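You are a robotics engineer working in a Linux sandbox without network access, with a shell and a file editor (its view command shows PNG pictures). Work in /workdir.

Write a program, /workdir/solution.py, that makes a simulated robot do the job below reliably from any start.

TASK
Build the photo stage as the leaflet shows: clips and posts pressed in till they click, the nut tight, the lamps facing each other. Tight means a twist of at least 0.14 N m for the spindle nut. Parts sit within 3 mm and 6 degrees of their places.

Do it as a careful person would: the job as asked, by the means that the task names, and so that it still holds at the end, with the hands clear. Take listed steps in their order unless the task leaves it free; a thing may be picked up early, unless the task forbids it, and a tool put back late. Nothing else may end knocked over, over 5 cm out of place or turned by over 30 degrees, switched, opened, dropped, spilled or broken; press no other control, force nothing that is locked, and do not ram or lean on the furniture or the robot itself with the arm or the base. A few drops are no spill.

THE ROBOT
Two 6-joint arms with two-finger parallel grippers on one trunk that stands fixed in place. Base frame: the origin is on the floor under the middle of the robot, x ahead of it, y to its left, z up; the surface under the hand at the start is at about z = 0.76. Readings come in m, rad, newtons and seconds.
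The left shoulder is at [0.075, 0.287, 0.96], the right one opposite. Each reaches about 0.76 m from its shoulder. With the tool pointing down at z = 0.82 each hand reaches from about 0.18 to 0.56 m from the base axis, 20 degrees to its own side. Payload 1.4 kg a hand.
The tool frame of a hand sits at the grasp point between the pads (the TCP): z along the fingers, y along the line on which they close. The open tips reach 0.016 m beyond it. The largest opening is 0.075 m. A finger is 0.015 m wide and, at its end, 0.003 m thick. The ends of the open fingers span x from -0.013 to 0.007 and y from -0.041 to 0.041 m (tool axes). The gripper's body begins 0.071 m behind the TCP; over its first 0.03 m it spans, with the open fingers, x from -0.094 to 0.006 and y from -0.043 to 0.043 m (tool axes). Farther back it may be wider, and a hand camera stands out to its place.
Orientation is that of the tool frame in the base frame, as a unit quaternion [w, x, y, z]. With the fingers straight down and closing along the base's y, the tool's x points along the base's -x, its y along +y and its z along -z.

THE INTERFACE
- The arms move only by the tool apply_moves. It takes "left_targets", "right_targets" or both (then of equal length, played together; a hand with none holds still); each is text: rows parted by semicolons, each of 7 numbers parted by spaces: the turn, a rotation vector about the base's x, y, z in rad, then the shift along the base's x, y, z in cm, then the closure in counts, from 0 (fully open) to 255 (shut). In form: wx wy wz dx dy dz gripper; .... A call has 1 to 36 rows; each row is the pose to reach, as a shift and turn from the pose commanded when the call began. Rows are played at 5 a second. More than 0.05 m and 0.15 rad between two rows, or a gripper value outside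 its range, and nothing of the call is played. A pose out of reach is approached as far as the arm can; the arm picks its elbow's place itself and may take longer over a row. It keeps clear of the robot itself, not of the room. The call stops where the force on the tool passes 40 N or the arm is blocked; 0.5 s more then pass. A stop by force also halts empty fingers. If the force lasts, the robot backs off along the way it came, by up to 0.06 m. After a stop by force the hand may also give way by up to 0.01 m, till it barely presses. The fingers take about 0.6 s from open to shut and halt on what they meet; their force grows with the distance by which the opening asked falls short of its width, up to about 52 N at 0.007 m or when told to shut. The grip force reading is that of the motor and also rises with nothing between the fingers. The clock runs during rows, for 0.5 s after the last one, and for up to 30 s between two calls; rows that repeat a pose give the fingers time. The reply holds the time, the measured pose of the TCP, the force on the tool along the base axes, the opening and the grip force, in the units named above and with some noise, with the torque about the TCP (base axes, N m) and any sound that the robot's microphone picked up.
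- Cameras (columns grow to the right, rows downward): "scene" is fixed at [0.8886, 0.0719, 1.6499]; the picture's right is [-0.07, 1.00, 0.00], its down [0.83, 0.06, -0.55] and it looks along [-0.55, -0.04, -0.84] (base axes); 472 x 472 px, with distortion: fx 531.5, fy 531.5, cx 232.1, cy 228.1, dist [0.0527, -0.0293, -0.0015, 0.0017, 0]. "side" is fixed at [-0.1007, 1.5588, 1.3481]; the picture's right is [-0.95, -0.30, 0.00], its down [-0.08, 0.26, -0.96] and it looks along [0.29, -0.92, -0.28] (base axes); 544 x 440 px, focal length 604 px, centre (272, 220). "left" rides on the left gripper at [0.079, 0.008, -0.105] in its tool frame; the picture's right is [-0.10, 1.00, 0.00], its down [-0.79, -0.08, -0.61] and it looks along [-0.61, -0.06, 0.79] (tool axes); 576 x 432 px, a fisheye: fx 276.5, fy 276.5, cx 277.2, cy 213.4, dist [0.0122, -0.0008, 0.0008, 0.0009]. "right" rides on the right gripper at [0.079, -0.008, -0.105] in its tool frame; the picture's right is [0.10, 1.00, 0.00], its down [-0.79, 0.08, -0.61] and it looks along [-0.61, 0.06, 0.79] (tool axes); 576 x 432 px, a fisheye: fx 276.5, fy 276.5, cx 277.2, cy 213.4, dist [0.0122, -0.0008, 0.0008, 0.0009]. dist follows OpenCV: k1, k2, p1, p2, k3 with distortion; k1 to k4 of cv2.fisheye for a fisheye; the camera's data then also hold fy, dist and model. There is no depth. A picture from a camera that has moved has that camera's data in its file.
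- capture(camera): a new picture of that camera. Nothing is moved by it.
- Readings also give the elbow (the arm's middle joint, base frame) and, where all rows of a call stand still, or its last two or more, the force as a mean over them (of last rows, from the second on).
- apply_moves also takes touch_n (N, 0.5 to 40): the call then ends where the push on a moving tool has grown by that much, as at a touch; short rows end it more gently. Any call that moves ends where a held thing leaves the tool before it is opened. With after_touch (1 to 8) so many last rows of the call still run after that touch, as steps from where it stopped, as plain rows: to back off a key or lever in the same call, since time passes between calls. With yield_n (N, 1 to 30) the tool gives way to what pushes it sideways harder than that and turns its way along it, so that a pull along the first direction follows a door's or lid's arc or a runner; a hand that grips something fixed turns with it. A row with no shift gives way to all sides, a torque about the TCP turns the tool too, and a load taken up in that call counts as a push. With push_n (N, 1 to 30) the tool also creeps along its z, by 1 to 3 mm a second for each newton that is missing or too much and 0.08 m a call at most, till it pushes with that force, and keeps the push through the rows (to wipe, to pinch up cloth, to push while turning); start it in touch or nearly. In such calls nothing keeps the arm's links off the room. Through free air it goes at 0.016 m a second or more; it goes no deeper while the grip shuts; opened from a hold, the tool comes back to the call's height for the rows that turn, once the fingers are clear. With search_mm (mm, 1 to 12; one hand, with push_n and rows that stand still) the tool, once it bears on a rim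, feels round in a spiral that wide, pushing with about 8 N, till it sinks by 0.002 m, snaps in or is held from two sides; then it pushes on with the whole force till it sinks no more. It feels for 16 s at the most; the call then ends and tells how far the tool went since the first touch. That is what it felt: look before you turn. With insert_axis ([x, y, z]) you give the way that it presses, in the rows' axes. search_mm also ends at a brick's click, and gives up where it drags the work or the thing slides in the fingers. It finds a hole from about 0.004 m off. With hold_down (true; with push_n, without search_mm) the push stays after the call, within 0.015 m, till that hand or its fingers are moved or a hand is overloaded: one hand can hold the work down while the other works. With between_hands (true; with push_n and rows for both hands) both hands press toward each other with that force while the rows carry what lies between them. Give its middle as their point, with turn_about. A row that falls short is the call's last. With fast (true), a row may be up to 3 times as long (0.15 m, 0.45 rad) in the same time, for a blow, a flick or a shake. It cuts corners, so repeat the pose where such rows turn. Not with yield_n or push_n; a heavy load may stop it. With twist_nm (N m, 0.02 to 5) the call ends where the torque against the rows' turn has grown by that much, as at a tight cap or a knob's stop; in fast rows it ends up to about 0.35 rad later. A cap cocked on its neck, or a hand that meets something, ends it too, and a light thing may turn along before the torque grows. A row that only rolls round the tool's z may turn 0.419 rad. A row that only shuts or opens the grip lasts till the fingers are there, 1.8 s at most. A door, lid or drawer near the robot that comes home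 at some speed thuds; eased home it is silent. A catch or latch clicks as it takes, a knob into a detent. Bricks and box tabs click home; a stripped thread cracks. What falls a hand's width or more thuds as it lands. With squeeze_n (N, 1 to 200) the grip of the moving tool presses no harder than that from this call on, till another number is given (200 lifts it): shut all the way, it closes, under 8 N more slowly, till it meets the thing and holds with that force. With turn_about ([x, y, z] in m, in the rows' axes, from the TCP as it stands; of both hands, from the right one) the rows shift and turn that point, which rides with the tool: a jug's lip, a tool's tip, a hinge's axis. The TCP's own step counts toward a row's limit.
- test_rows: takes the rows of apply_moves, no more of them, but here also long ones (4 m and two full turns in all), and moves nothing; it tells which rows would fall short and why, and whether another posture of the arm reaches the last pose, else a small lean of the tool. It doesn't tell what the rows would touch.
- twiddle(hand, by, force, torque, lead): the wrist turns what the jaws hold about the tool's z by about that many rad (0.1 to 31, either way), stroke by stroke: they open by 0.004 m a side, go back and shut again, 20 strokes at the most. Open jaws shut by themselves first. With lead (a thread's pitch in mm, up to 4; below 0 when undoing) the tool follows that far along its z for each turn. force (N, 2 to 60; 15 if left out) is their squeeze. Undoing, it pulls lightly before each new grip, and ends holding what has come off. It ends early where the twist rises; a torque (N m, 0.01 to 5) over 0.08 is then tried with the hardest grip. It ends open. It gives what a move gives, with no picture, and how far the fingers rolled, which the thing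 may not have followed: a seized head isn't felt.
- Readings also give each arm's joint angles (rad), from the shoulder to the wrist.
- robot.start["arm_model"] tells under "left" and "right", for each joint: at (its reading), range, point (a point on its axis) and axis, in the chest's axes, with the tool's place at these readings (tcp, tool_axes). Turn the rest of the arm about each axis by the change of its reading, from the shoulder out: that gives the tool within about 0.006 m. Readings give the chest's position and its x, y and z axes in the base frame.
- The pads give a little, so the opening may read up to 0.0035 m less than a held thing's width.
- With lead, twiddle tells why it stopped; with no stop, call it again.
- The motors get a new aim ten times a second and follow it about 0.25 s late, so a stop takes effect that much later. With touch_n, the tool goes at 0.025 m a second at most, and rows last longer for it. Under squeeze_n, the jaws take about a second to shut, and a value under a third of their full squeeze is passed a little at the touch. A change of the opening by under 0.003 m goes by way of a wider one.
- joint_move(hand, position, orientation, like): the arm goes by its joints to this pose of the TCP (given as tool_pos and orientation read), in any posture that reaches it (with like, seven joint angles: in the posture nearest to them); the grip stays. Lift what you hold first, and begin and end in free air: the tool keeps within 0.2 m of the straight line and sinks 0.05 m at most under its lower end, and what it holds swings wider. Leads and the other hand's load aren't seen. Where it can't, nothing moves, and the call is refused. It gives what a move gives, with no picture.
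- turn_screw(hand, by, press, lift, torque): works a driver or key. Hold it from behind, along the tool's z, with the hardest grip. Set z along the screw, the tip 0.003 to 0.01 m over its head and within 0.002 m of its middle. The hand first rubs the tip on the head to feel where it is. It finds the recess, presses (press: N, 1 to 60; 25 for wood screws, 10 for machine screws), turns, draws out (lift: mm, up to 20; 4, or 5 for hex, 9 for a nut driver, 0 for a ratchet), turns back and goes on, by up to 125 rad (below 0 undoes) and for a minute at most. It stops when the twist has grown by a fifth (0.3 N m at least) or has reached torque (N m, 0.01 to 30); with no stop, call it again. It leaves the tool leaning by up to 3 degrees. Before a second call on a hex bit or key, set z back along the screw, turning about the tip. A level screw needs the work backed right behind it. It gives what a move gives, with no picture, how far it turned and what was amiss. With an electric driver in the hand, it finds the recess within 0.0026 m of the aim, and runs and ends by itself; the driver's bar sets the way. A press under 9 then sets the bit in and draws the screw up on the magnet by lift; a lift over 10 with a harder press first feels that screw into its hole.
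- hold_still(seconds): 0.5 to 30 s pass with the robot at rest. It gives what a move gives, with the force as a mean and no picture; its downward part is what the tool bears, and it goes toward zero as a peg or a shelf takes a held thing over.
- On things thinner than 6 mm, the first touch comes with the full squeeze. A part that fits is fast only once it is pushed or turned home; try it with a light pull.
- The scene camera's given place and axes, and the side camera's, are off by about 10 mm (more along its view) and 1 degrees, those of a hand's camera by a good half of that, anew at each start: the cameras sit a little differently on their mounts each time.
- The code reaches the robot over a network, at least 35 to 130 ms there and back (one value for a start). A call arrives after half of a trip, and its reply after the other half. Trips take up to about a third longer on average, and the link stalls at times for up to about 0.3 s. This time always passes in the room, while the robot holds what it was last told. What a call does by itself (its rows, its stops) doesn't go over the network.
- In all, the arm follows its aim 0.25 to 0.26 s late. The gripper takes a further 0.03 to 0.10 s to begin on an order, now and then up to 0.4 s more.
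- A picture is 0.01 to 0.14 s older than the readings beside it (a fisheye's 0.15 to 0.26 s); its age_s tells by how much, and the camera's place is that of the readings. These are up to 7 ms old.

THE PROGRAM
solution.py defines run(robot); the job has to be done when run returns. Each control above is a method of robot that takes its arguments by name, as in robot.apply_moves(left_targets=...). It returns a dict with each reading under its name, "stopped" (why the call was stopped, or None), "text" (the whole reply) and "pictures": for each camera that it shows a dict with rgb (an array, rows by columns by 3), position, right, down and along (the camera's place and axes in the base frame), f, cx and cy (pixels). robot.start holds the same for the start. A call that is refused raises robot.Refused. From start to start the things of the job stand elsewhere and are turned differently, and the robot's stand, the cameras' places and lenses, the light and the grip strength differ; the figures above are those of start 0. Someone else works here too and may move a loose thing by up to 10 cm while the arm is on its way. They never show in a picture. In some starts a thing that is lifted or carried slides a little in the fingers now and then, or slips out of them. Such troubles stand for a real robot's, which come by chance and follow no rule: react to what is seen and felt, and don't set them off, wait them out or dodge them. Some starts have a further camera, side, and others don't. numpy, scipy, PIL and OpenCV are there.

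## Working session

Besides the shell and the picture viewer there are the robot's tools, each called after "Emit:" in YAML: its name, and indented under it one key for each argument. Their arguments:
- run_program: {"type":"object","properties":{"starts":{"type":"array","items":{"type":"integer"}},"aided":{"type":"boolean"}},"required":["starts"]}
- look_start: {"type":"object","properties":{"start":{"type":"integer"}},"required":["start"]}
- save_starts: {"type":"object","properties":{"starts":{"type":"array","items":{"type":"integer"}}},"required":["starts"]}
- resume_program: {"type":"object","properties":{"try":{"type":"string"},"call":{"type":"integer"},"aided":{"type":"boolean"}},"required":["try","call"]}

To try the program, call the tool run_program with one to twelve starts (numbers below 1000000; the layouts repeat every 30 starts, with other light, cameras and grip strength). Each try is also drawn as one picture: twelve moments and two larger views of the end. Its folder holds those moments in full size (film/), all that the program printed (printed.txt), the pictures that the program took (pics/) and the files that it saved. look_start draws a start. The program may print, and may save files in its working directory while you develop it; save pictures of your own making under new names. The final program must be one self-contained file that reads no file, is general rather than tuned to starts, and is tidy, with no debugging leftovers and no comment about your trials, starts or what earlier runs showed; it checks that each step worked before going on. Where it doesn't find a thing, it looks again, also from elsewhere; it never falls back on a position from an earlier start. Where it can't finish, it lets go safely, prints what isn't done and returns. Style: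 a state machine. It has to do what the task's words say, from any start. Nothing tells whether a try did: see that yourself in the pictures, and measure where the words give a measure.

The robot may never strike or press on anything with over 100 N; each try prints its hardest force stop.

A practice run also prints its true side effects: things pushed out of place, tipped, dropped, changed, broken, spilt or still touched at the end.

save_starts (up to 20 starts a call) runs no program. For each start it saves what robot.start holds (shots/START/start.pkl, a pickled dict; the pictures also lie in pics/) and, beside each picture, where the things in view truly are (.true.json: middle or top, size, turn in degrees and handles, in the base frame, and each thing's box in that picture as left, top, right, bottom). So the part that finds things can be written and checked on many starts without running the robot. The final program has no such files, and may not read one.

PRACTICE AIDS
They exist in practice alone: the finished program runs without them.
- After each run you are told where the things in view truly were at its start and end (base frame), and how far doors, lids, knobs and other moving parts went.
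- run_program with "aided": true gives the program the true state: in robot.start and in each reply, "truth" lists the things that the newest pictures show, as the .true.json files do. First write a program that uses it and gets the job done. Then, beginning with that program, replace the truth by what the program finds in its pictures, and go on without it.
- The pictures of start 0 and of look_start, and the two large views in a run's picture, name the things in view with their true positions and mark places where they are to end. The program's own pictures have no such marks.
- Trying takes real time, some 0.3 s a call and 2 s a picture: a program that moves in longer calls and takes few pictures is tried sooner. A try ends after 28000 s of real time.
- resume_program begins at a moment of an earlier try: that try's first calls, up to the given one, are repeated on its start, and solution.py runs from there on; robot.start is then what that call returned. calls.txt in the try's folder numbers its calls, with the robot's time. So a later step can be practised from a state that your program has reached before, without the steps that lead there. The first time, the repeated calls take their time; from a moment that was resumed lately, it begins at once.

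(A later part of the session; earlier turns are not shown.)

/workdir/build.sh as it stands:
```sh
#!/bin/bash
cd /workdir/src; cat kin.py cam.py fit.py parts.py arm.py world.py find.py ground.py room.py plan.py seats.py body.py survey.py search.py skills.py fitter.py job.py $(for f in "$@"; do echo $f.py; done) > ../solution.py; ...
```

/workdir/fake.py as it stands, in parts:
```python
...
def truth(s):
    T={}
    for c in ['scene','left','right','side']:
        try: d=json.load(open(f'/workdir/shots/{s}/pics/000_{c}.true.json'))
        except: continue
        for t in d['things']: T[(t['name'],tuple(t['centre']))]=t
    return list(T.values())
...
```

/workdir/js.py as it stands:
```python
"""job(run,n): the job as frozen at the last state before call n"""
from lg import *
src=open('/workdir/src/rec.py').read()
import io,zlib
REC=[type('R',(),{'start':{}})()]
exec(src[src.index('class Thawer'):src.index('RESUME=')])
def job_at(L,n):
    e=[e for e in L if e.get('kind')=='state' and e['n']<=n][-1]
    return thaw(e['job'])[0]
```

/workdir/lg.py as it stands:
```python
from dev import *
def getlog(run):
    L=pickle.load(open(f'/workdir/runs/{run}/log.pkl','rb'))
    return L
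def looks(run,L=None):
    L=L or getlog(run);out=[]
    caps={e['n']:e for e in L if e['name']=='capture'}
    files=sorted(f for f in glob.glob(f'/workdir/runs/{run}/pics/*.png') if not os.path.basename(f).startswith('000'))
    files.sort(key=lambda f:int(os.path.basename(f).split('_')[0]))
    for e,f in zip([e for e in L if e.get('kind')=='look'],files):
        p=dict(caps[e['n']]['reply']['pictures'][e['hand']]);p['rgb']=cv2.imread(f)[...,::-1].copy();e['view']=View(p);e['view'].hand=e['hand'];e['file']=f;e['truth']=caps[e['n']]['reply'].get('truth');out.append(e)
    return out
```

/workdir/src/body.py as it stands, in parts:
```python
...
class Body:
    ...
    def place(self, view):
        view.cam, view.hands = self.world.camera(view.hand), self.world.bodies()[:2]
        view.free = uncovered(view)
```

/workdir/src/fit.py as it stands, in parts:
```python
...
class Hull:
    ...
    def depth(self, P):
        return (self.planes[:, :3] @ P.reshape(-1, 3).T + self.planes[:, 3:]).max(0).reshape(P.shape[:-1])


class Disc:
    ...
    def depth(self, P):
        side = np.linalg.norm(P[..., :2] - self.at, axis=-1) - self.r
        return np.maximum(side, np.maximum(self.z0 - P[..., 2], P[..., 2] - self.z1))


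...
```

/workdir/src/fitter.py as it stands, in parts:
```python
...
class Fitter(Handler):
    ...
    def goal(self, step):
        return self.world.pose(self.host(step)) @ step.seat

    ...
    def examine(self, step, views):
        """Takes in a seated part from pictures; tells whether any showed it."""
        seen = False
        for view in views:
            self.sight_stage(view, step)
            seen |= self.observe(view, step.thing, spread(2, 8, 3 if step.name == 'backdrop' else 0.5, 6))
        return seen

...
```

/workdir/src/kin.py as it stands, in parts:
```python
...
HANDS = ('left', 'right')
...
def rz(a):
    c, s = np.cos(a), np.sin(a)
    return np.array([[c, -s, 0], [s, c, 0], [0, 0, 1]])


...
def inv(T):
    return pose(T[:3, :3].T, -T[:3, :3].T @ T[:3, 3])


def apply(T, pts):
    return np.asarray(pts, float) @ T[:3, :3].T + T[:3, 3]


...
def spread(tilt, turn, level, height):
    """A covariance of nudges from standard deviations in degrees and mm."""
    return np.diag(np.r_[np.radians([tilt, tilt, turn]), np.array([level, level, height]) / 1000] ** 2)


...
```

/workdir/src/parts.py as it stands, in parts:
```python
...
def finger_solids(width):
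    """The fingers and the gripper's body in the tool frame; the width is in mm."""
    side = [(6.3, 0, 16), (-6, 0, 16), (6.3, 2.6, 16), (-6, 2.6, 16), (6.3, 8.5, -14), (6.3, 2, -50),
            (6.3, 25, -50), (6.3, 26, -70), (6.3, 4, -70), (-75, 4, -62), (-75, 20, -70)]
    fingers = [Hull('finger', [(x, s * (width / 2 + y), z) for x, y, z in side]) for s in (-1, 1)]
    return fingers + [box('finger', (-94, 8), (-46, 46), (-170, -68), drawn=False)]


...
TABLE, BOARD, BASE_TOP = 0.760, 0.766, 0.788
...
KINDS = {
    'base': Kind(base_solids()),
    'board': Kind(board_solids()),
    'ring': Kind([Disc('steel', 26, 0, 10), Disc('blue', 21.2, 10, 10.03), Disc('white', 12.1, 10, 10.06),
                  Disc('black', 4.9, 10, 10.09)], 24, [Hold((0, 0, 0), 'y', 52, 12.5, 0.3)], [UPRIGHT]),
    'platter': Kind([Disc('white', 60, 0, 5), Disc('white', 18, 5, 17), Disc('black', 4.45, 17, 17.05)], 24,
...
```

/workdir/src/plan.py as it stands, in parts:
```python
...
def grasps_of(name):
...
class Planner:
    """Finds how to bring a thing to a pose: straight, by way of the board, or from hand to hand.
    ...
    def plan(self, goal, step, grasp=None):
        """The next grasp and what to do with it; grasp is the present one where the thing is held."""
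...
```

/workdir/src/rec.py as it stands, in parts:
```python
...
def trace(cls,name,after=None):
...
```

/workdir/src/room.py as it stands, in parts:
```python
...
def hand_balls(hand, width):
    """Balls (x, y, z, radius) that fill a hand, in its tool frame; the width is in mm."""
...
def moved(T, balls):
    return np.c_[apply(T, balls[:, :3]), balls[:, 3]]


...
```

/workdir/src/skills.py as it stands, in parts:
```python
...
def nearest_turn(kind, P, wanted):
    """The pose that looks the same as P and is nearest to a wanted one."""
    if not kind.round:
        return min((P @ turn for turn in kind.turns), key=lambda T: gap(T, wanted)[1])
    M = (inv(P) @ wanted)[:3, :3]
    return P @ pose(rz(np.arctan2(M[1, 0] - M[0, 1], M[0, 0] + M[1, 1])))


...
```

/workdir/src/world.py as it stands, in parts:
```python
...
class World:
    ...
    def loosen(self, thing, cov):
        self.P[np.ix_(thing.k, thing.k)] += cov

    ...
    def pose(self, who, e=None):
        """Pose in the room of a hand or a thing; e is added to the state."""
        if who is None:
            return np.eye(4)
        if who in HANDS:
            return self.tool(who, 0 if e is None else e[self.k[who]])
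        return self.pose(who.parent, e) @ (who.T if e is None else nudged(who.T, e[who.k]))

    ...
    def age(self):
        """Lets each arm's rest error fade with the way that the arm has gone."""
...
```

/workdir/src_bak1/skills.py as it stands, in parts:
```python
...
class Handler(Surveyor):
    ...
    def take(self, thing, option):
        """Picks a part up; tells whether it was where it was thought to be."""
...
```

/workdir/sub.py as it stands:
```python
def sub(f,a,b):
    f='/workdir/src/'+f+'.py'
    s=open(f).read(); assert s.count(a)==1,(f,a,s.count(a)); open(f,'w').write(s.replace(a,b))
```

```bash
cd /workdir; ls runs/020_start85 runs/020_start85/film; cat src/world.py; cat x3.py; grep -n "def spread" -A4 src/*.py; cat src/survey.py | sed -n 1,60p
```

```text
runs/020_start85:
calls.txt
film
film.png
log.pkl
pics
printed.txt
solution.py
trace.txt

runs/020_start85/film:
00_0s.png
01_59s.png
02_101s.png
03_181s.png
04_253s.png
05_402s.png
06_559s.png
07_816s.png
08_955s.png
09_1193s.png
10_1401s.png
11_1702s.png


# ---------------------------------------------------------------- what is known of the arms and the things
# One Kalman filter holds each arm's errors and each thing's pose. An arm's errors are: joint offsets,
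# give under load, play, shift and tilt of its foot, the camera's mount, and a rest that changes as it moves.

OFFSETS, GIVE, PLAY, FOOT, MOUNT, REST = (slice(a, b) for a, b in zip((0, 6, 12, 18, 23, 29), (6, 12, 18, 23, 29, 35)))
ARM_ERRORS = np.r_[[0] * 6, 1, 2, 2, 7, 7, 7, -3, -1.6, -0.5, -2, -3.3, -4.6, [0] * 17] / 1000
ARM_SPREAD = np.r_[[35] * 6, 1, 1.5, 1.5, 4, 4, 4, [2] * 6, 15, 15, 8, 8, 8, 6, 6, 6, 5, 5, 5,
                   2.5, 2.5, 2.5, 0.6, 0.6, 0.6] / 1000


def camera_mount(hand):
    s = SIDE[hand]
    u, _, vt = np.linalg.svd(np.array([[-0.0975 * s, 0.9952, 0], [-0.7868, -0.0770 * s, -0.6123],
                                       [-0.6093, -0.0597 * s, 0.7907]]).T)
    return pose(u @ vt, [0.079, 0.0077 * s, -0.1046])


MOUNTS = {hand: camera_mount(hand) for hand in HANDS}


class Thing:
    """A thing of some kind; T is its pose on its parent, which is the room (None), a hand or another thing."""

    def __init__(self, name, k):
        self.name, self.kind, self.k, self.solids = name, KINDS[name], k, KINDS[name].solids
        self.parent, self.T, self.found, self.votes = None, np.eye(4), False, 0.0


class World:
    def __init__(self, arms):
        self.arms, self.things = arms, []
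        self.k = {hand: np.arange(35) + 35 * i for i, hand in enumerate(HANDS)}
        self.errors = {hand: ARM_ERRORS.copy() for hand in HANDS}
        self.P = np.diag(np.tile(ARM_SPREAD, 2) ** 2)
        self.seen_at = {hand: arms[hand].q for hand in HANDS}

    def add(self, name):
        n = len(self.P)
        self.P = np.pad(self.P, (0, 6))
        self.things.append(Thing(name, np.arange(n, n + 6)))
        return self.things[-1]

    def put(self, thing, parent, T, cov):
        """Notes where a thing is, and forgets what was known of its pose."""
        thing.parent, thing.T, thing.found = parent, T, True
        self.P[thing.k], self.P[:, thing.k] = 0, 0
        self.P[np.ix_(thing.k, thing.k)] = cov

    def loosen(self, thing, cov):
        self.P[np.ix_(thing.k, thing.k)] += cov

    def foot(self, hand, x):
        return nudged(pose(None, shoulder(hand)), np.r_[x[FOOT][:2], 0, x[FOOT][2:]]) @ pose(None, -shoulder(hand))

    def tool(self, hand, e=0):
        """The true pose of a tool, as far as it is known; e is added to the arm's errors."""
        arm, x = self.arms[hand], self.errors[hand] + e
        angles = arm.q + x[OFFSETS] + x[GIVE] * arm.load + x[PLAY] * arm.play
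        return nudged(self.foot(hand, x) @ forward(hand, angles), x[REST])

    def rough_tool(self, hand, q):
        x = self.errors[hand]
        return self.foot(hand, x) @ forward(hand, q + x[OFFSETS])

    def joints_for(self, hand, T, exact=True):
        """The readings at which a tool truly has the pose T, or None."""
        x = self.errors[hand]
        angles = inverse(hand, inv(self.foot(hand, x)) @ nudged(T, -x[REST]))
        if angles is None:
            return None
        q = angles - x[OFFSETS]
        return q - x[GIVE] * weight_torque(hand, q) - x[PLAY] * self.arms[hand].play if exact else q

    def pose(self, who, e=None):
        """Pose in the room of a hand or a thing; e is added to the state."""
        if who is None:
            return np.eye(4)
        if who in HANDS:
            return self.tool(who, 0 if e is None else e[self.k[who]])
        return self.pose(who.parent, e) @ (who.T if e is None else nudged(who.T, e[who.k]))

    def mount(self, hand, e=None):
        return nudged(MOUNTS[hand], self.errors[hand][MOUNT] + (0 if e is None else e[self.k[hand][MOUNT]]))

    def camera(self, hand, e=None):
        return self.pose(hand, e) @ self.mount(hand, e)

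    def states_of(self, who):
        return [] if who is None else list(self.k[who]) if who in HANDS else list(who.k) + self.states_of(who.parent)

    def slopes(self, function, *whom):
        """How a pose, given as a function of the state, moves with the states of hands and things."""
        H, T = np.zeros((6, len(self.P))), function(None)
        for k in set(sum((self.states_of(who) for who in whom), [])):
            e = np.zeros(len(self.P))
            e[k] = 1e-5
            H[:, k] = offset(function(e), T) / 1e-5
        return H

    def sight(self, hand, thing):
        """How a thing would seem to move before a hand's camera with the states."""
        cam = self.camera(hand)
        return self.slopes(lambda e: cam @ inv(self.camera(hand, e)) @ self.pose(thing, e), hand, thing)

    def age(self):
        """Lets each arm's rest error fade with the way that the arm has gone."""
        for hand, arm in self.arms.items():
            keep, k = np.exp(-np.linalg.norm(arm.q - self.seen_at[hand]) / 0.6), self.k[hand][REST]
            self.errors[hand][REST] *= keep
            self.P[k] *= keep
            self.P[:, k] *= keep
            self.P[k, k] += (1 - keep ** 2) * ARM_SPREAD[REST] ** 2
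            self.seen_at[hand] = arm.q

    def learn(self, H, info, pull, noise):
        """Takes in a measurement of H times the state, given by its information and its pull."""
        damp = np.linalg.inv(np.eye(len(info)) + info @ noise)
        info, pull = damp @ info, damp @ pull
        cross = self.P @ H.T
        gain = cross @ np.linalg.inv(np.eye(len(info)) + info @ H @ cross)
        e = gain @ pull
        self.P -= gain @ info @ cross.T
        self.P = (self.P + self.P.T) / 2
        for hand in HANDS:
            self.errors[hand] += e[self.k[hand]]
        for thing in self.things:
            thing.T = nudged(thing.T, e[thing.k])

    def bodies(self, but=None):
        """All that could hide a thing from a camera."""
        hands = [(finger_solids(round(arm.width * 1000)), self.pose(hand)) for hand, arm in self.arms.items()]
        return hands + [(t.solids, self.pose(t)) for t in self.things if t.found and t is not but]

    def match(self, view, thing, start=None, move=None):
        """Fits a thing's outline to a picture near where it is thought to be; move is a spread that it may have gone by."""
        H = self.sight(view.hand, thing)
        cov = 2 * H @ self.P @ H.T + spread(0.3, 0.3, 0.4, 0.4)
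        if move is not None:
            cov += H[:, thing.k] @ move @ H[:, thing.k].T
        searches = (0,) if start is not None else (1,) if move is not None or thing.name == 'base' else (1, 0.3, 0.06)
        match = max((fit(view, self.camera(view.hand), thing.solids, self.pose(thing), cov, self.bodies(thing), start, search)
                     for search in searches), key=Match.merit)
        match.H = H
        return match

    def believe(self, view, thing, match):
        """Takes in a match; blur makes a thing's size, and so its distance, the less sure the smaller it is."""
        ray = match.T[:3, 3] - self.camera(view.hand)[:3, 3]
        pixels = np.ptp(match.line.at(match.T)[0], axis=0).max() / 2 + 1
        noise = np.diag(np.r_[[0.1 / pixels] * 3, [0.1 * np.linalg.norm(ray) / view.f[0]] * 3] ** 2)
        noise[3:, 3:] += np.outer(ray, ray) * (0.25 / pixels) ** 2
        trust = thing.kind.trust if thing.parent == view.hand else 1.0
        self.learn(match.H, trust * match.info, trust * match.pull, noise)

    def note_height(self, thing, host, miss):
        """Takes in that a held thing, by its touch, is higher over its host than thought."""
        H = self.slopes(lambda e: inv(self.pose(host, e)) @ self.pose(thing, e), thing, host)[5:]
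        info = np.array([[1 / 0.001 ** 2]])
        self.learn(H, info, info[0] * miss, np.zeros((1, 1)))

    def check_mount(self, view):
        """Learns how a camera sits from the open fingers in its picture."""
        hand = view.hand
        cam = self.mount(hand)
        H = self.slopes(lambda e: cam @ inv(self.mount(hand, e)), hand)
        match = fit(view, cam, self.arms[hand].width, np.eye(4), 2 * H @ self.P @ H.T + spread(0.1, 0.1, 0.3, 0.3),
                    outline=FingerOutline)
        if match.quality > 0.8:
            self.learn(H, match.info, match.pull, spread(0.05, 0.05, 0.1, 0.1))
        return match.quality > 0.8
from js import *
import time
np.set_printoptions(precision=3,suppress=True,linewidth=200)
def views_at(run,L,job,ns):
    V={e['n']:e for e in looks(run,L)}; out=[]
    for n in ns:
        e=V[n]; v=e['view']; v.cam=e['cam']; v.hands=[(finger_solids(round(e['arms'][h]['width']*1000)),e['tools'][h]) for h in HANDS]; v.free=uncovered(v); out.append(v)
    return out
if __name__=='__main__':
    run='017_start47'; L=getlog(run); job=job_at(L,827); th=job.step.thing
    for ns in ((830,833,837),(1025,1029,1032)):
        try: vs=views_at(run,L,job,ns)
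        except KeyError as e: print([e['n'] for e in L if e.get('kind')=='look' and 1019<e['n']<1040]); continue
        g=Ground(vs,((.36,-.23),(.64,.05)),job.bearers()); pk=g.peaks(g.spots(*PATCHES['blue']),4,.025); print(pk)
        for k in range(3):
            t=time.time(); G=job.tumbled_at(th,vs,pk[0][0]); print(G.score,G.scores,apply(G.T,th.kind.middle),np.degrees(np.arccos(G.T[2,2])),time.time()-t)
src/kin.py:92:def spread(tilt, turn, level, height):
src/kin.py-93-    """A covariance of nudges from standard deviations in degrees and mm."""
src/kin.py-94-    return np.diag(np.r_[np.radians([tilt, tilt, turn]), np.array([level, level, height]) / 1000] ** 2)
src/kin.py-95-
src/kin.py-96-


# ---------------------------------------------------------------- getting one's bearings

class Surveyor(Body):
    """Learns the arms' errors from pictures of the base."""

    def __init__(self, robot):
        super().__init__(robot)
        self.base, self.board = self.world.add('base'), self.world.add('board')
        self.shots, self.grasp = [], None

    def calibrate_mount(self, hand):
        for lean, y in ((1.0, 0.25), (1.2, 0.4), (0.8, 0.15), (1.4, 0.3)):
            self.travel_to(hand, tool_pose([0.42, y * SIDE[hand], 1.1], 0, lean))
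            if self.world.check_mount(self.look(hand)):
                return

    def sight_base(self, view, searching):
        """Takes in the base from a picture; searching, also where it is far from where it was thought to be."""
        world, base, cam = self.world, self.base, self.world.camera(view.hand)
        matches = [world.match(view, base)] if base.found else []
        if searching and not any(m.quality > 0.75 for m in matches):
            for T in base_guesses(view, cam):
                guess = fit(view, cam, base.solids, T, spread(2, 1, 3, 5), world.bodies(base))
                if guess.quality > 0.6 and not base.found:
                    world.put(base, None, pose(rz(heading_of(guess.T)), np.r_[guess.T[:2, 3], BASE_TOP]),
                              spread(0.05, 10, 50, 0.3))
                if guess.quality > 0.6:
                    matches.append(world.match(view, base, guess.T))
        best = max(matches, key=lambda m: m.quality, default=None)
        if best is None or best.quality < 0.6 or best.count < 60:
            return False
        world.believe(view, base, best)
        return True

    def shoot(self, hand):
        """A picture that is kept, with the arm's state, to be gone over again."""
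        view = self.look(hand)
        self.shots.append((view, {h: copy.copy(arm) for h, arm in self.arms.items()}))
        return view

    def overlook(self, hand, target, near=0.28):
        """Goes high over a place, to look down on it as steeply as may be; tells whether it could."""
        room = Room(self.world, hand, other=False)
        views = [(unit(target - (T @ MOUNTS[hand])[:3, 3])[2] + 0.1 * abs(q[5]), q)
                 for q, T in viewpoints(self.world, hand, target, near, near + 0.09, self.chance, 500, (-0.1, 0.7))
                 if T[2, 3] > 0.95]
        for _, q in sorted(views, key=lambda view: view[0]):
            if room.clearance(q, OPENING, far=0.05) > 0.04:
                self.park(OTHER[hand])
                self.travel(hand, q, OPENING)
                return True
        return False

    def find_base(self, hand):
        """Looks down on the table here and there until the base shows."""
        places = [np.array([x, y, BASE_TOP]) for x, y in ((0.47, 0.1), (0.47, -0.05), (0.47, 0.25), (0.35, 0.1),
                                                          (0.58, 0.1), (0.45, -0.2), (0.4, 0.35))]
        for place in [self.base.T[:3, 3]] * self.base.found + places:
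```

```bash
cd /workdir; cat > y1.py <<'E'
from lg import *
np.set_printoptions(precision=3,suppress=True,linewidth=200)
k=KINDS['backdrop']
b=hand_balls('left',3); b=b[b[:,3]>0]
for g in grasps_of('backdrop'):
    m=moved(g.T,b); d=(k.solids[0].depth(m[:,:3])-m[:,3])
    print(g.point*1000, 'z',g.T[:3,2],'x',g.T[:3,0],'gap %.1f'%(1000*d.min()), 'cam %.1f'%(1000*d[-7:].min()))
for name in KINDS:
    k=KINDS[name]
    if k.holds:
        ds=[min((s.depth(moved(g.T,b)[:,:3])-b[:,3]).min() for s in k.solids) for g in grasps_of(name)]
        print(name,len(ds),min(ds))
E
./py y1.py | awk '/cam -|cam [0-9]\.|cam 1[0-9]\./ || !/cam/'
```

```text
[  0.   0. 103.] z [ 0.829  0.    -0.559] x [-0.559  0.    -0.829] gap 19.4 cam 19.4
[-35.   0. 103.] z [0.94  0.    0.342] x [ 0.342  0.    -0.94 ] gap 9.5 cam 9.5
[ 35.   0. 103.] z [ 0.53   0.    -0.848] x [-0.848  0.    -0.53 ] gap 15.5 cam 15.5
[ 35.   0. 103.] z [ 0.616  0.    -0.788] x [-0.788  0.    -0.616] gap 1.0 cam 1.0
[ 35.   0. 103.] z [ 0.695  0.    -0.719] x [-0.719  0.    -0.695] gap 1.8 cam 1.8
[ 35.   0. 103.] z [ 0.766  0.    -0.643] x [-0.643  0.    -0.766] gap 3.7 cam 3.7
[ 35.   0. 103.] z [ 0.829  0.    -0.559] x [-0.559  0.    -0.829] gap 0.2 cam 0.2
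[-68.   0. 103.] z [0.848 0.    0.53 ] x [ 0.53   0.    -0.848] gap 15.5 cam 15.5
[-68.   0. 103.] z [0.788 0.    0.616] x [ 0.616  0.    -0.788] gap 15.4 cam 15.4
[-68.   0. 103.] z [0.719 0.    0.695] x [ 0.695  0.    -0.719] gap 18.8 cam 18.8
[-68.   0. 103.] z [0.643 0.    0.766] x [ 0.766  0.    -0.643] gap 14.3 cam 14.3
[-68.   0. 103.] z [0.559 0.    0.829] x [ 0.829  0.    -0.559] gap 8.9 cam 8.9
[ 68.   0. 103.] z [ 0.53   0.    -0.848] x [-0.848  0.    -0.53 ] gap 15.5 cam 15.5
[ 68.   0. 103.] z [ 0.616  0.    -0.788] x [-0.788  0.    -0.616] gap 1.0 cam 1.0
[ 68.   0. 103.] z [ 0.695  0.    -0.719] x [-0.719  0.    -0.695] gap -13.9 cam -13.9
[ 68.   0. 103.] z [ 0.766  0.    -0.643] x [-0.643  0.    -0.766] gap -15.5 cam -15.5
[ 68.   0. 103.] z [ 0.829  0.    -0.559] x [-0.559  0.    -0.829] gap -15.5 cam -15.5
ring 16 0.04257307010570267
platter 16 0.025492042264964924
nut 16 0.04533988133553869
plinth 60 0.02640034203501247
post 238 0.008611789599086695
clip 480 0.033479941496975224
lamp 480 0.018691930743368505
orange 300 0.015854934677983257
blue 300 0.015854934677983257
backdrop 123 -0.015499999999999998
```

```bash
cd /workdir; cat > ed.py <<'E'
from sub import sub
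sub('plan',"""            palm = finger_solids(0)[2].depth(apply(inv(T), kind.skin)).min()
            if palm > 0.01 and min(s.depth(P).min() for s in kind.solids if s.thick) > 0:
""","""            palm = finger_solids(0)[2].depth(apply(inv(T), kind.skin)).min()
            camera = min((s.depth(apply(T, CAMERA[:, :3])) - CAMERA[:, 3]).min() for s in kind.solids)
            if palm > 0.01 and camera > 0.008 and min(s.depth(P).min() for s in kind.solids if s.thick) > 0:
""")
sub('plan',"""Option = collections""","""# the balls that fill a hand's camera and its bracket
CAMERA = hand_balls('left', 0)[-7:]
Option = collections""")
E
cat sub.py; python ed.py; ./build.sh rec; sed -n 1,70p fake.py; cat py; cat lg.py | head -30; nproc
```

```text
def sub(f,a,b):
    f='/workdir/src/'+f+'.py'
    s=open(f).read(); assert s.count(a)==1,(f,a,s.count(a)); open(f,'w').write(s.replace(a,b))
"""rough stand-in for the robot, for dry runs"""
import numpy as np,pickle,json,sys,time,os,cv2
import solution as Z
from mont import load
def truth(s):
    T={}
    for c in ['scene','left','right','side']:
        try: d=json.load(open(f'/workdir/shots/{s}/pics/000_{c}.true.json'))
        except: continue
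        for t in d['things']: T[(t['name'],tuple(t['centre']))]=t
    return list(T.values())
KIND={'bearing ring':'ring','white platter':'platter','spindle nut':'nut','red plinth':'plinth','lamp post':'post','yellow card clip':'clip','lamp head':'lamp','orange filter':'orange','blue filter':'blue','green backdrop':'backdrop'}
def true_pose(t):
    n=KIND[t['name']];K=Z.KINDS[n];yaw=np.radians(t['yaw'])
    if n=='clip' and t['tilt']>60:
        return Z.pose(Z.rz(yaw),t['centre'][:2]+[t['foot_top_z'][0]])@K.rests[2 if t['foot_top_z'][1]-t['foot_top_z'][0]>.0225 else 1]
    return Z.pose(Z.rz(yaw),t['centre'][:2]+[max(t['foot_top_z'][0],Z.BOARD if t['tilt']>3 else 0)])
class Fake:
    class Refused(Exception): pass
    def __init__(s,n):
        s.start=load(n); tr=s.start['truth']=truth(n); s.t=0; s.rng=np.random.default_rng(n); s.npic=0; s.run=0; s.text=''
        s.q={h:Z.joints_of(h,s.start[h+'_joint angles']) for h in Z.HANDS}; s.aim=dict(s.q); s.w={h:.075 for h in Z.HANDS}
        s.off={h:s.rng.normal(0,.02,6) for h in Z.HANDS}; s.held={h:None for h in Z.HANDS}
        b=[t for t in tr if t['name']=='stage base'][0]; s.B=Z.pose(Z.rz(np.radians(b['yaw']+90)),b['centre'][:2]+[.788])
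        b=[t for t in tr if 'backdrop' in t['name']][0]; K=Z.pose(Z.rz(np.radians(b['yaw'])),b['centre'][:2]+[Z.BOARD])@Z.pose(None,[-.055,-.293,0])
        s.things=[['base',s.B],['board',K]]+[[KIND[t['name']],true_pose(t)] for t in tr if t['name'] in KIND]
        s.steps=Z.leaflet_steps(); s.rays={}
        for st in s.steps: st.P=(st.host.P if st.host else s.B)@st.seat
    def tool(s,h,q=None): return Z.forward(h,(s.q[h] if q is None else q)+s.off[h])
    def reply(s):
        r=dict(stopped=None,time=s.t,pictures={},text='',heard=s.text); s.text=''
        for h in Z.HANDS:
            band=Z.FRICTION; lag=s.aim[h]-s.q[h]; play=np.clip(lag/np.array([0.005, 0.025, 0.02, 0.02, 0.012, 0.012]),-1,1)
            q=s.q[h]-Z.ARM_ERRORS[Z.GIVE]*Z.weight_torque(h,s.q[h])-Z.ARM_ERRORS[Z.PLAY]*play
            T=Z.forward(h,q);x,y,z,w=Z.Rotation.from_matrix(T[:3,:3]).as_quat();k=Z.SIDE[h]
            r.update({h+'_tool_pos':T[:3,3],h+'_orientation':[w,x,y,z],h+'_width':s.w[h]-.001*(s.held[h] is not None),h+'_wrist_force':[0,0,0],h+'_ft_torque':[0,0,0],h+'_finger_force':0,h+'_joint angles':[-k*q[0],q[1],0,q[2],q[3],k*q[4]+np.pi/2,k*q[5]]})
        return r
    def joint_move(s,hand,position,orientation):
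        w,x,y,z=orientation; s.aim[hand]=Z.inverse(hand,Z.pose(Z.Rotation.from_quat([x,y,z,w]).as_matrix(),position)); return s.reply()
    def hold_still(s,seconds): s.t+=seconds; return s.reply()
    def twiddle(s,**k): r=s.reply(); r['stopped']='twist'; return r
    def move(s,h):
        q=s.q[h]; shift=Z.ARM_ERRORS[Z.GIVE]*Z.weight_torque(h,q); a=s.aim[h]+shift
        ahead,back=Z.FRICTION+Z.FRICTION_PER_NM*np.abs(Z.weight_torque(h,q))+np.abs(Z.ARM_ERRORS[Z.PLAY]); n=s.rng.normal(0,1,6)*[.0013,.0023,.0033,.003,.002,.002]
        new=np.where(a-q>ahead*1.12,a-ahead+n,np.where(q-a>back*1.12,a+back+n,q))
        if s.held[h]:
            th,G=s.held[h]; P=s.tool(h)@G; N=s.tool(h,new)@G
            for st in s.steps:
                if st.name!=th[0]: continue
                d=P[:3,3]-st.P[:3,3]; e=N[:3,3]-st.P[:3,3]; low=st.entry if st.name=='nut' and 0 else 0
                if st.name=='nut' and np.linalg.norm(d[:2])<.002 and (d[2]<st.entry+.0003 or s.run>0):
                    turn=-Z.rotvec(N[:3,:3]@P[:3,:3].T)[2]
                    if s.run>.5 or turn>.01:
                        turn=min(turn,39-s.run); s.run+=turn
                        N=Z.pose(Z.rz(-turn)@P[:3,:3],st.P[:3,3]+[0,0,st.entry*(1-s.run/39)]); new=Z.inverse(h,N@Z.inv(G))-s.off[h]; continue
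                    elif e[2]<d[2]: new=q; continue
                if np.linalg.norm(d[:2])<.008 and -.003<d[2]<st.entry+.02:
                    if d[2]>st.entry+1e-5 and e[2]<st.entry: new=q+(new-q)*(d[2]-st.entry)/(d[2]-e[2])
                    elif d[2]<st.entry+1e-5:
                        J=Z.jacobian(h,q+s.off[h]); way=np.linalg.solve(J,[0,0,0,0,0,-1.]); f=way@(Z.STIFFNESS*(a-q)); fr=np.abs(way)@(Z.STIFFNESS*(ahead if f>0 else back))*.8
                        dz=np.sign(f)*max(abs(f)-fr,0)/(way@(Z.STIFFNESS*way))
                        if np.linalg.norm(d[:2])>.0013 and d[2]>st.entry-.0005:
                            if e[2]<d[2]: new=q
                        else:
                            if f-fr>2 and d[2]<.001 and st.fix=='click' and not hasattr(st,'clicked'): s.text+='a click'; st.clicked=1
                            new=q+way*min(dz,d[2])+np.linalg.solve(J,np.r_[0,0,0,-d[:2],0])
        def low(q):
            T=s.tool(h,q); z=Z.apply(T,[(x,y,.016) for x in(-.006,.0063) for y in (-.01,.01)])[:,2].min()
            if s.held[h]: z=min(z,Z.apply(T@s.held[h][1],Z.KINDS[s.held[h][0][0]].skin)[:,2].min())
            return z
#!/bin/bash
cd /workdir; OMP_NUM_THREADS=1 PYTHONPATH=/workdir:$PYTHONPATH python "$@"
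from dev import *
def getlog(run):
    L=pickle.load(open(f'/workdir/runs/{run}/log.pkl','rb'))
    return L
def looks(run,L=None):
    L=L or getlog(run);out=[]
    caps={e['n']:e for e in L if e['name']=='capture'}
    files=sorted(f for f in glob.glob(f'/workdir/runs/{run}/pics/*.png') if not os.path.basename(f).startswith('000'))
    files.sort(key=lambda f:int(os.path.basename(f).split('_')[0]))
    for e,f in zip([e for e in L if e.get('kind')=='look'],files):
        p=dict(caps[e['n']]['reply']['pictures'][e['hand']]);p['rgb']=cv2.imread(f)[...,::-1].copy();e['view']=View(p);e['view'].hand=e['hand'];e['file']=f;e['truth']=caps[e['n']]['reply'].get('truth');out.append(e)
    return out
2
```

```bash
cd /workdir; cat > y2.py <<'E'
from js import *
from fake import truth
np.set_printoptions(precision=3,suppress=True,linewidth=200)
L=getlog('020_start68'); job=job_at(L,977); st=job.steps[-1]; th=st.thing
for n in range(30):
    tr=truth(n)
    b=[t for t in tr if t['name']=='stage base'][0]; job.base.T=pose(rz(np.radians(b['yaw']+90)),b['centre'][:2]+[.788])
    b=[t for t in tr if 'backdrop' in t['name']][0]; th.T=pose(rz(np.radians(b['yaw'])),b['centre'][:2]+[BOARD]); job.board.T=th.T@pose(None,[-.055,-.293,0])
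    try:
        p=Planner(job.world,th,job.board).plan(job.goal(st),st)
        T=p.take.pose@p.take.grasp.T
        print(n,job.base.T[:2,3],p.way,p.take.hand,'%.2f %.2f'%(p.take.cost,p.then.cost),'pt',(1000*(apply(p.take.pose,p.take.grasp.point)-th.T[:3,3])).round(),'z',T[:3,2])
    except Trouble as e: print(n,e)
E
(time ./py y2.py) > /tmp/y2.txt 2>&1 &
cat > y3.py <<'E'
from js import *
from x3 import views_at
import copy
np.set_printoptions(precision=1,suppress=True,linewidth=200)
for run in sorted(os.path.basename(f) for f in glob.glob('runs/020_*')):
    L=getlog(run)
    tr=[l.split() for l in open(f'runs/{run}/trace.txt') if '== checking' in l]
    if not tr: continue
    n0=int(tr[0][0]); V=[e for e in looks(run,L) if e['n']>n0][:4]
    for along in (0,0.002):
        job=job_at(L,n0); st=job.steps[-1]; w=job.world; out=[]
        for s in job.steps[-1:]: w.loosen(s.thing,spread(0.3,0,0.2,0.5)+np.diag([0,0,0,0,along,0])**2)
        def off():
            P=w.pose(st.thing); seat=nearest_turn(st.thing.kind,job.goal(st),P); k=st.thing.kind
            return 1000*(apply(P,k.middle)-apply(seat,k.middle))
        out.append(off())
        for e in V:
            for h in HANDS: job.arms[h].__dict__.update({k:v for k,v in e['arms'][h].items() if k in('q','width','play','load','aim','strain')})
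            w.age(); v=e['view']; job.place(v)
            for s in job.unchecked or [st]: job.examine(s,[v])
            out.append(off())
        print(run,along,*out,'sd y %.2f'%(1000*np.sqrt(w.P[st.thing.k[4],st.thing.k[4]])))
E
time ./py y3.py; wait; cat /tmp/y2.txt
```

```text
020_start60 0 [-0.4 -0.2 -1. ] [ 0.2 -0.5  0.3] [ 0.3  0.2 -0.1] sd y 0.18
020_start60 0.002 [-0.4 -0.2 -1. ] [ 0.  -0.8  0.4] [ 0.3  0.1 -0.1] sd y 0.21
020_start62 0 [ 0.   0.1 -0.4] [ 0.2 -0.3  0.4] [ 0.1 -0.4  0.4] sd y 0.17
020_start62 0.002 [ 0.   0.1 -0.4] [ 0.1 -0.5  0.5] [ 0.1 -0.5  0.4] sd y 0.19
020_start63 0 [ 0.1 -0.5 -0.7] [0.1 0.4 0.8] [0.4 0.3 1. ] sd y 0.19
020_start63 0.002 [ 0.1 -0.5 -0.7] [0.4 0.7 0.6] [0.3 0.4 1. ] sd y 0.23
020_start64 0 [-0.3  0.1 -0.4] [0.  0.6 1. ] [0.  0.5 1.1] sd y 0.19
020_start64 0.002 [-0.3  0.1 -0.4] [0.  0.8 0.7] [0.  0.6 1. ] sd y 0.22
020_start81 0 [ 0.6  0.3 -0.4] [ 0.2  0.2 -0.1] [0.5 0.3 0.1] sd y 0.16
020_start81 0.002 [ 0.6  0.3 -0.4] [ 0.2  0.3 -0.2] [0.5 0.3 0.1] sd y 0.18
020_start83 0 [ 0.1 -0.5 -0.1] [ 0.1 -0.7  0.3] [-0.2 -0.8  0.1] sd y 0.20
020_start83 0.002 [ 0.1 -0.5 -0.1] [ 0.1 -0.9  0.4] [-0.1 -1.   0.1] sd y 0.24
020_start84 0 [-0.2 -0.2  0.5] [-0.1  0.3  2. ] [-0.1  0.4  1.7] sd y 0.25
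020_start84 0.002 [-0.2 -0.2  0.5] [0.  0.5 1.6] [-0.1  0.6  1.5] sd y 0.33
020_start85 0 [-0.3 -0.4  1.4] [-0.1 -1.8  0.8] [ 0.  -2.   0.7] [ 0.3 -2.1  0.5] [ 0.2 -2.4  0.5] sd y 0.12
020_start85 0.002 [-0.3 -0.4  1.4] [-0.2 -2.4  1.3] [ 0.  -2.3  0.8] [ 0.3 -2.4  0.5] [ 0.3 -2.6  0.5] sd y 0.13
020_start89 0 [0.1 0.1 0.2] [-1.  -1.6 -1.8] [-0.6 -1.9 -1.2] [-0.4 -2.  -1.3] [-0.3 -2.2 -1.2] sd y 0.12
020_start89 0.002 [0.1 0.1 0.2] [-0.3 -2.6 -2. ] [ 0.2 -2.6 -1.1] [ 0.2 -2.5 -0.8] [ 0.2 -2.6 -0.5] sd y 0.12
0 [0.492 0.05 ] seat left 0.44 1.01 pt [  0.   0. 103.] z [ 0.829  0.    -0.559]
1 [0.492 0.15 ] seat left 0.44 1.31 pt [  0.   0. 103.] z [ 0.829  0.    -0.559]
2 [0.442 0.1  ] seat left 0.15 0.26 pt [  0.   0. 103.] z [ 0.53   0.    -0.848]
3 [0.492 0.   ] seat left 0.88 0.71 pt [-35.   0. 103.] z [ 0.883  0.    -0.469]
4 [ 0.506 -0.01 ] seat left 0.36 0.38 pt [  0.   0. 103.] z [ 0.766  0.    -0.643]
5 [0.442 0.05 ] seat left 0.21 0.33 pt [  0.   0. 103.] z [ 0.616  0.    -0.788]
6 [0.442 0.1  ] seat left 0.15 0.26 pt [  0.   0. 103.] z [ 0.53   0.    -0.848]
7 [0.442 0.   ] seat left 0.28 0.42 pt [  0.   0. 103.] z [ 0.695  0.    -0.719]
8 [0.492 0.2  ] air left 0.21 1.54 pt [  0.   0. 103.] z [ 0.616  0.    -0.788]
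9 [0.442 0.15 ] seat left 0.10 0.21 pt [  0.   0. 103.] z [ 0.438  0.    -0.899]
10 [0.442 0.15 ] seat left 0.10 0.21 pt [  0.   0. 103.] z [ 0.438  0.    -0.899]
11 [0.492 0.1  ] seat left 0.44 0.97 pt [  0.   0. 103.] z [ 0.829  0.    -0.559]
12 [0.492 0.05 ] seat left 0.44 1.01 pt [  0.   0. 103.] z [ 0.829  0.    -0.559]
13 [0.392 0.05 ] seat left 0.06 0.10 pt [  0.   0. 103.] z [ 0.342  0.    -0.94 ]
14 [0.442 0.05 ] seat left 0.21 0.33 pt [  0.   0. 103.] z [ 0.616  0.    -0.788]
15 [0.442 0.1  ] seat left 0.15 0.26 pt [  0.   0. 103.] z [ 0.53   0.    -0.848]
16 [0.492 0.2  ] air left 0.21 1.54 pt [  0.   0. 103.] z [ 0.616  0.    -0.788]
17 [0.492 0.1  ] seat left 0.44 0.97 pt [  0.   0. 103.] z [ 0.829  0.    -0.559]
18 [0.492 0.05 ] seat left 0.44 1.01 pt [  0.   0. 103.] z [ 0.829  0.    -0.559]
19 [0.442 0.05 ] seat left 0.21 0.33 pt [  0.   0. 103.] z [ 0.616  0.    -0.788]
20 [0.442 0.2  ] seat left 0.10 0.20 pt [  0.   0. 103.] z [ 0.438  0.    -0.899]
21 [0.492 0.15 ] seat left 0.44 1.31 pt [  0.   0. 103.] z [ 0.829  0.    -0.559]
22 [0.532 0.072] air left 0.21 1.31 pt [  0.   0. 103.] z [ 0.616  0.    -0.788]
23 [0.442 0.1  ] seat left 0.15 0.26 pt [  0.   0. 103.] z [ 0.53   0.    -0.848]
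24 [0.56  0.006] air left 1.33 0.36 pt [-25.  25. 103.] z [ 0.696 -0.696 -0.174]
25 [0.442 0.2  ] seat left 0.10 0.20 pt [  0.   0. 103.] z [ 0.438  0.    -0.899]
26 [0.492 0.15 ] seat left 0.44 1.31 pt [  0.   0. 103.] z [ 0.829  0.    -0.559]
27 [0.442 0.05 ] seat left 0.21 0.33 pt [  0.   0. 103.] z [ 0.616  0.    -0.788]
28 [0.442 0.15 ] seat left 0.10 0.21 pt [  0.   0. 103.] z [ 0.438  0.    -0.899]
29 [0.492 0.15 ] seat left 0.44 1.31 pt [  0.   0. 103.] z [ 0.829  0.    -0.559]

real	0m7.352s
user	0m6.794s
sys	0m0.123s
real	1m2.593s
user	1m6.033s
sys	0m1.208s
```

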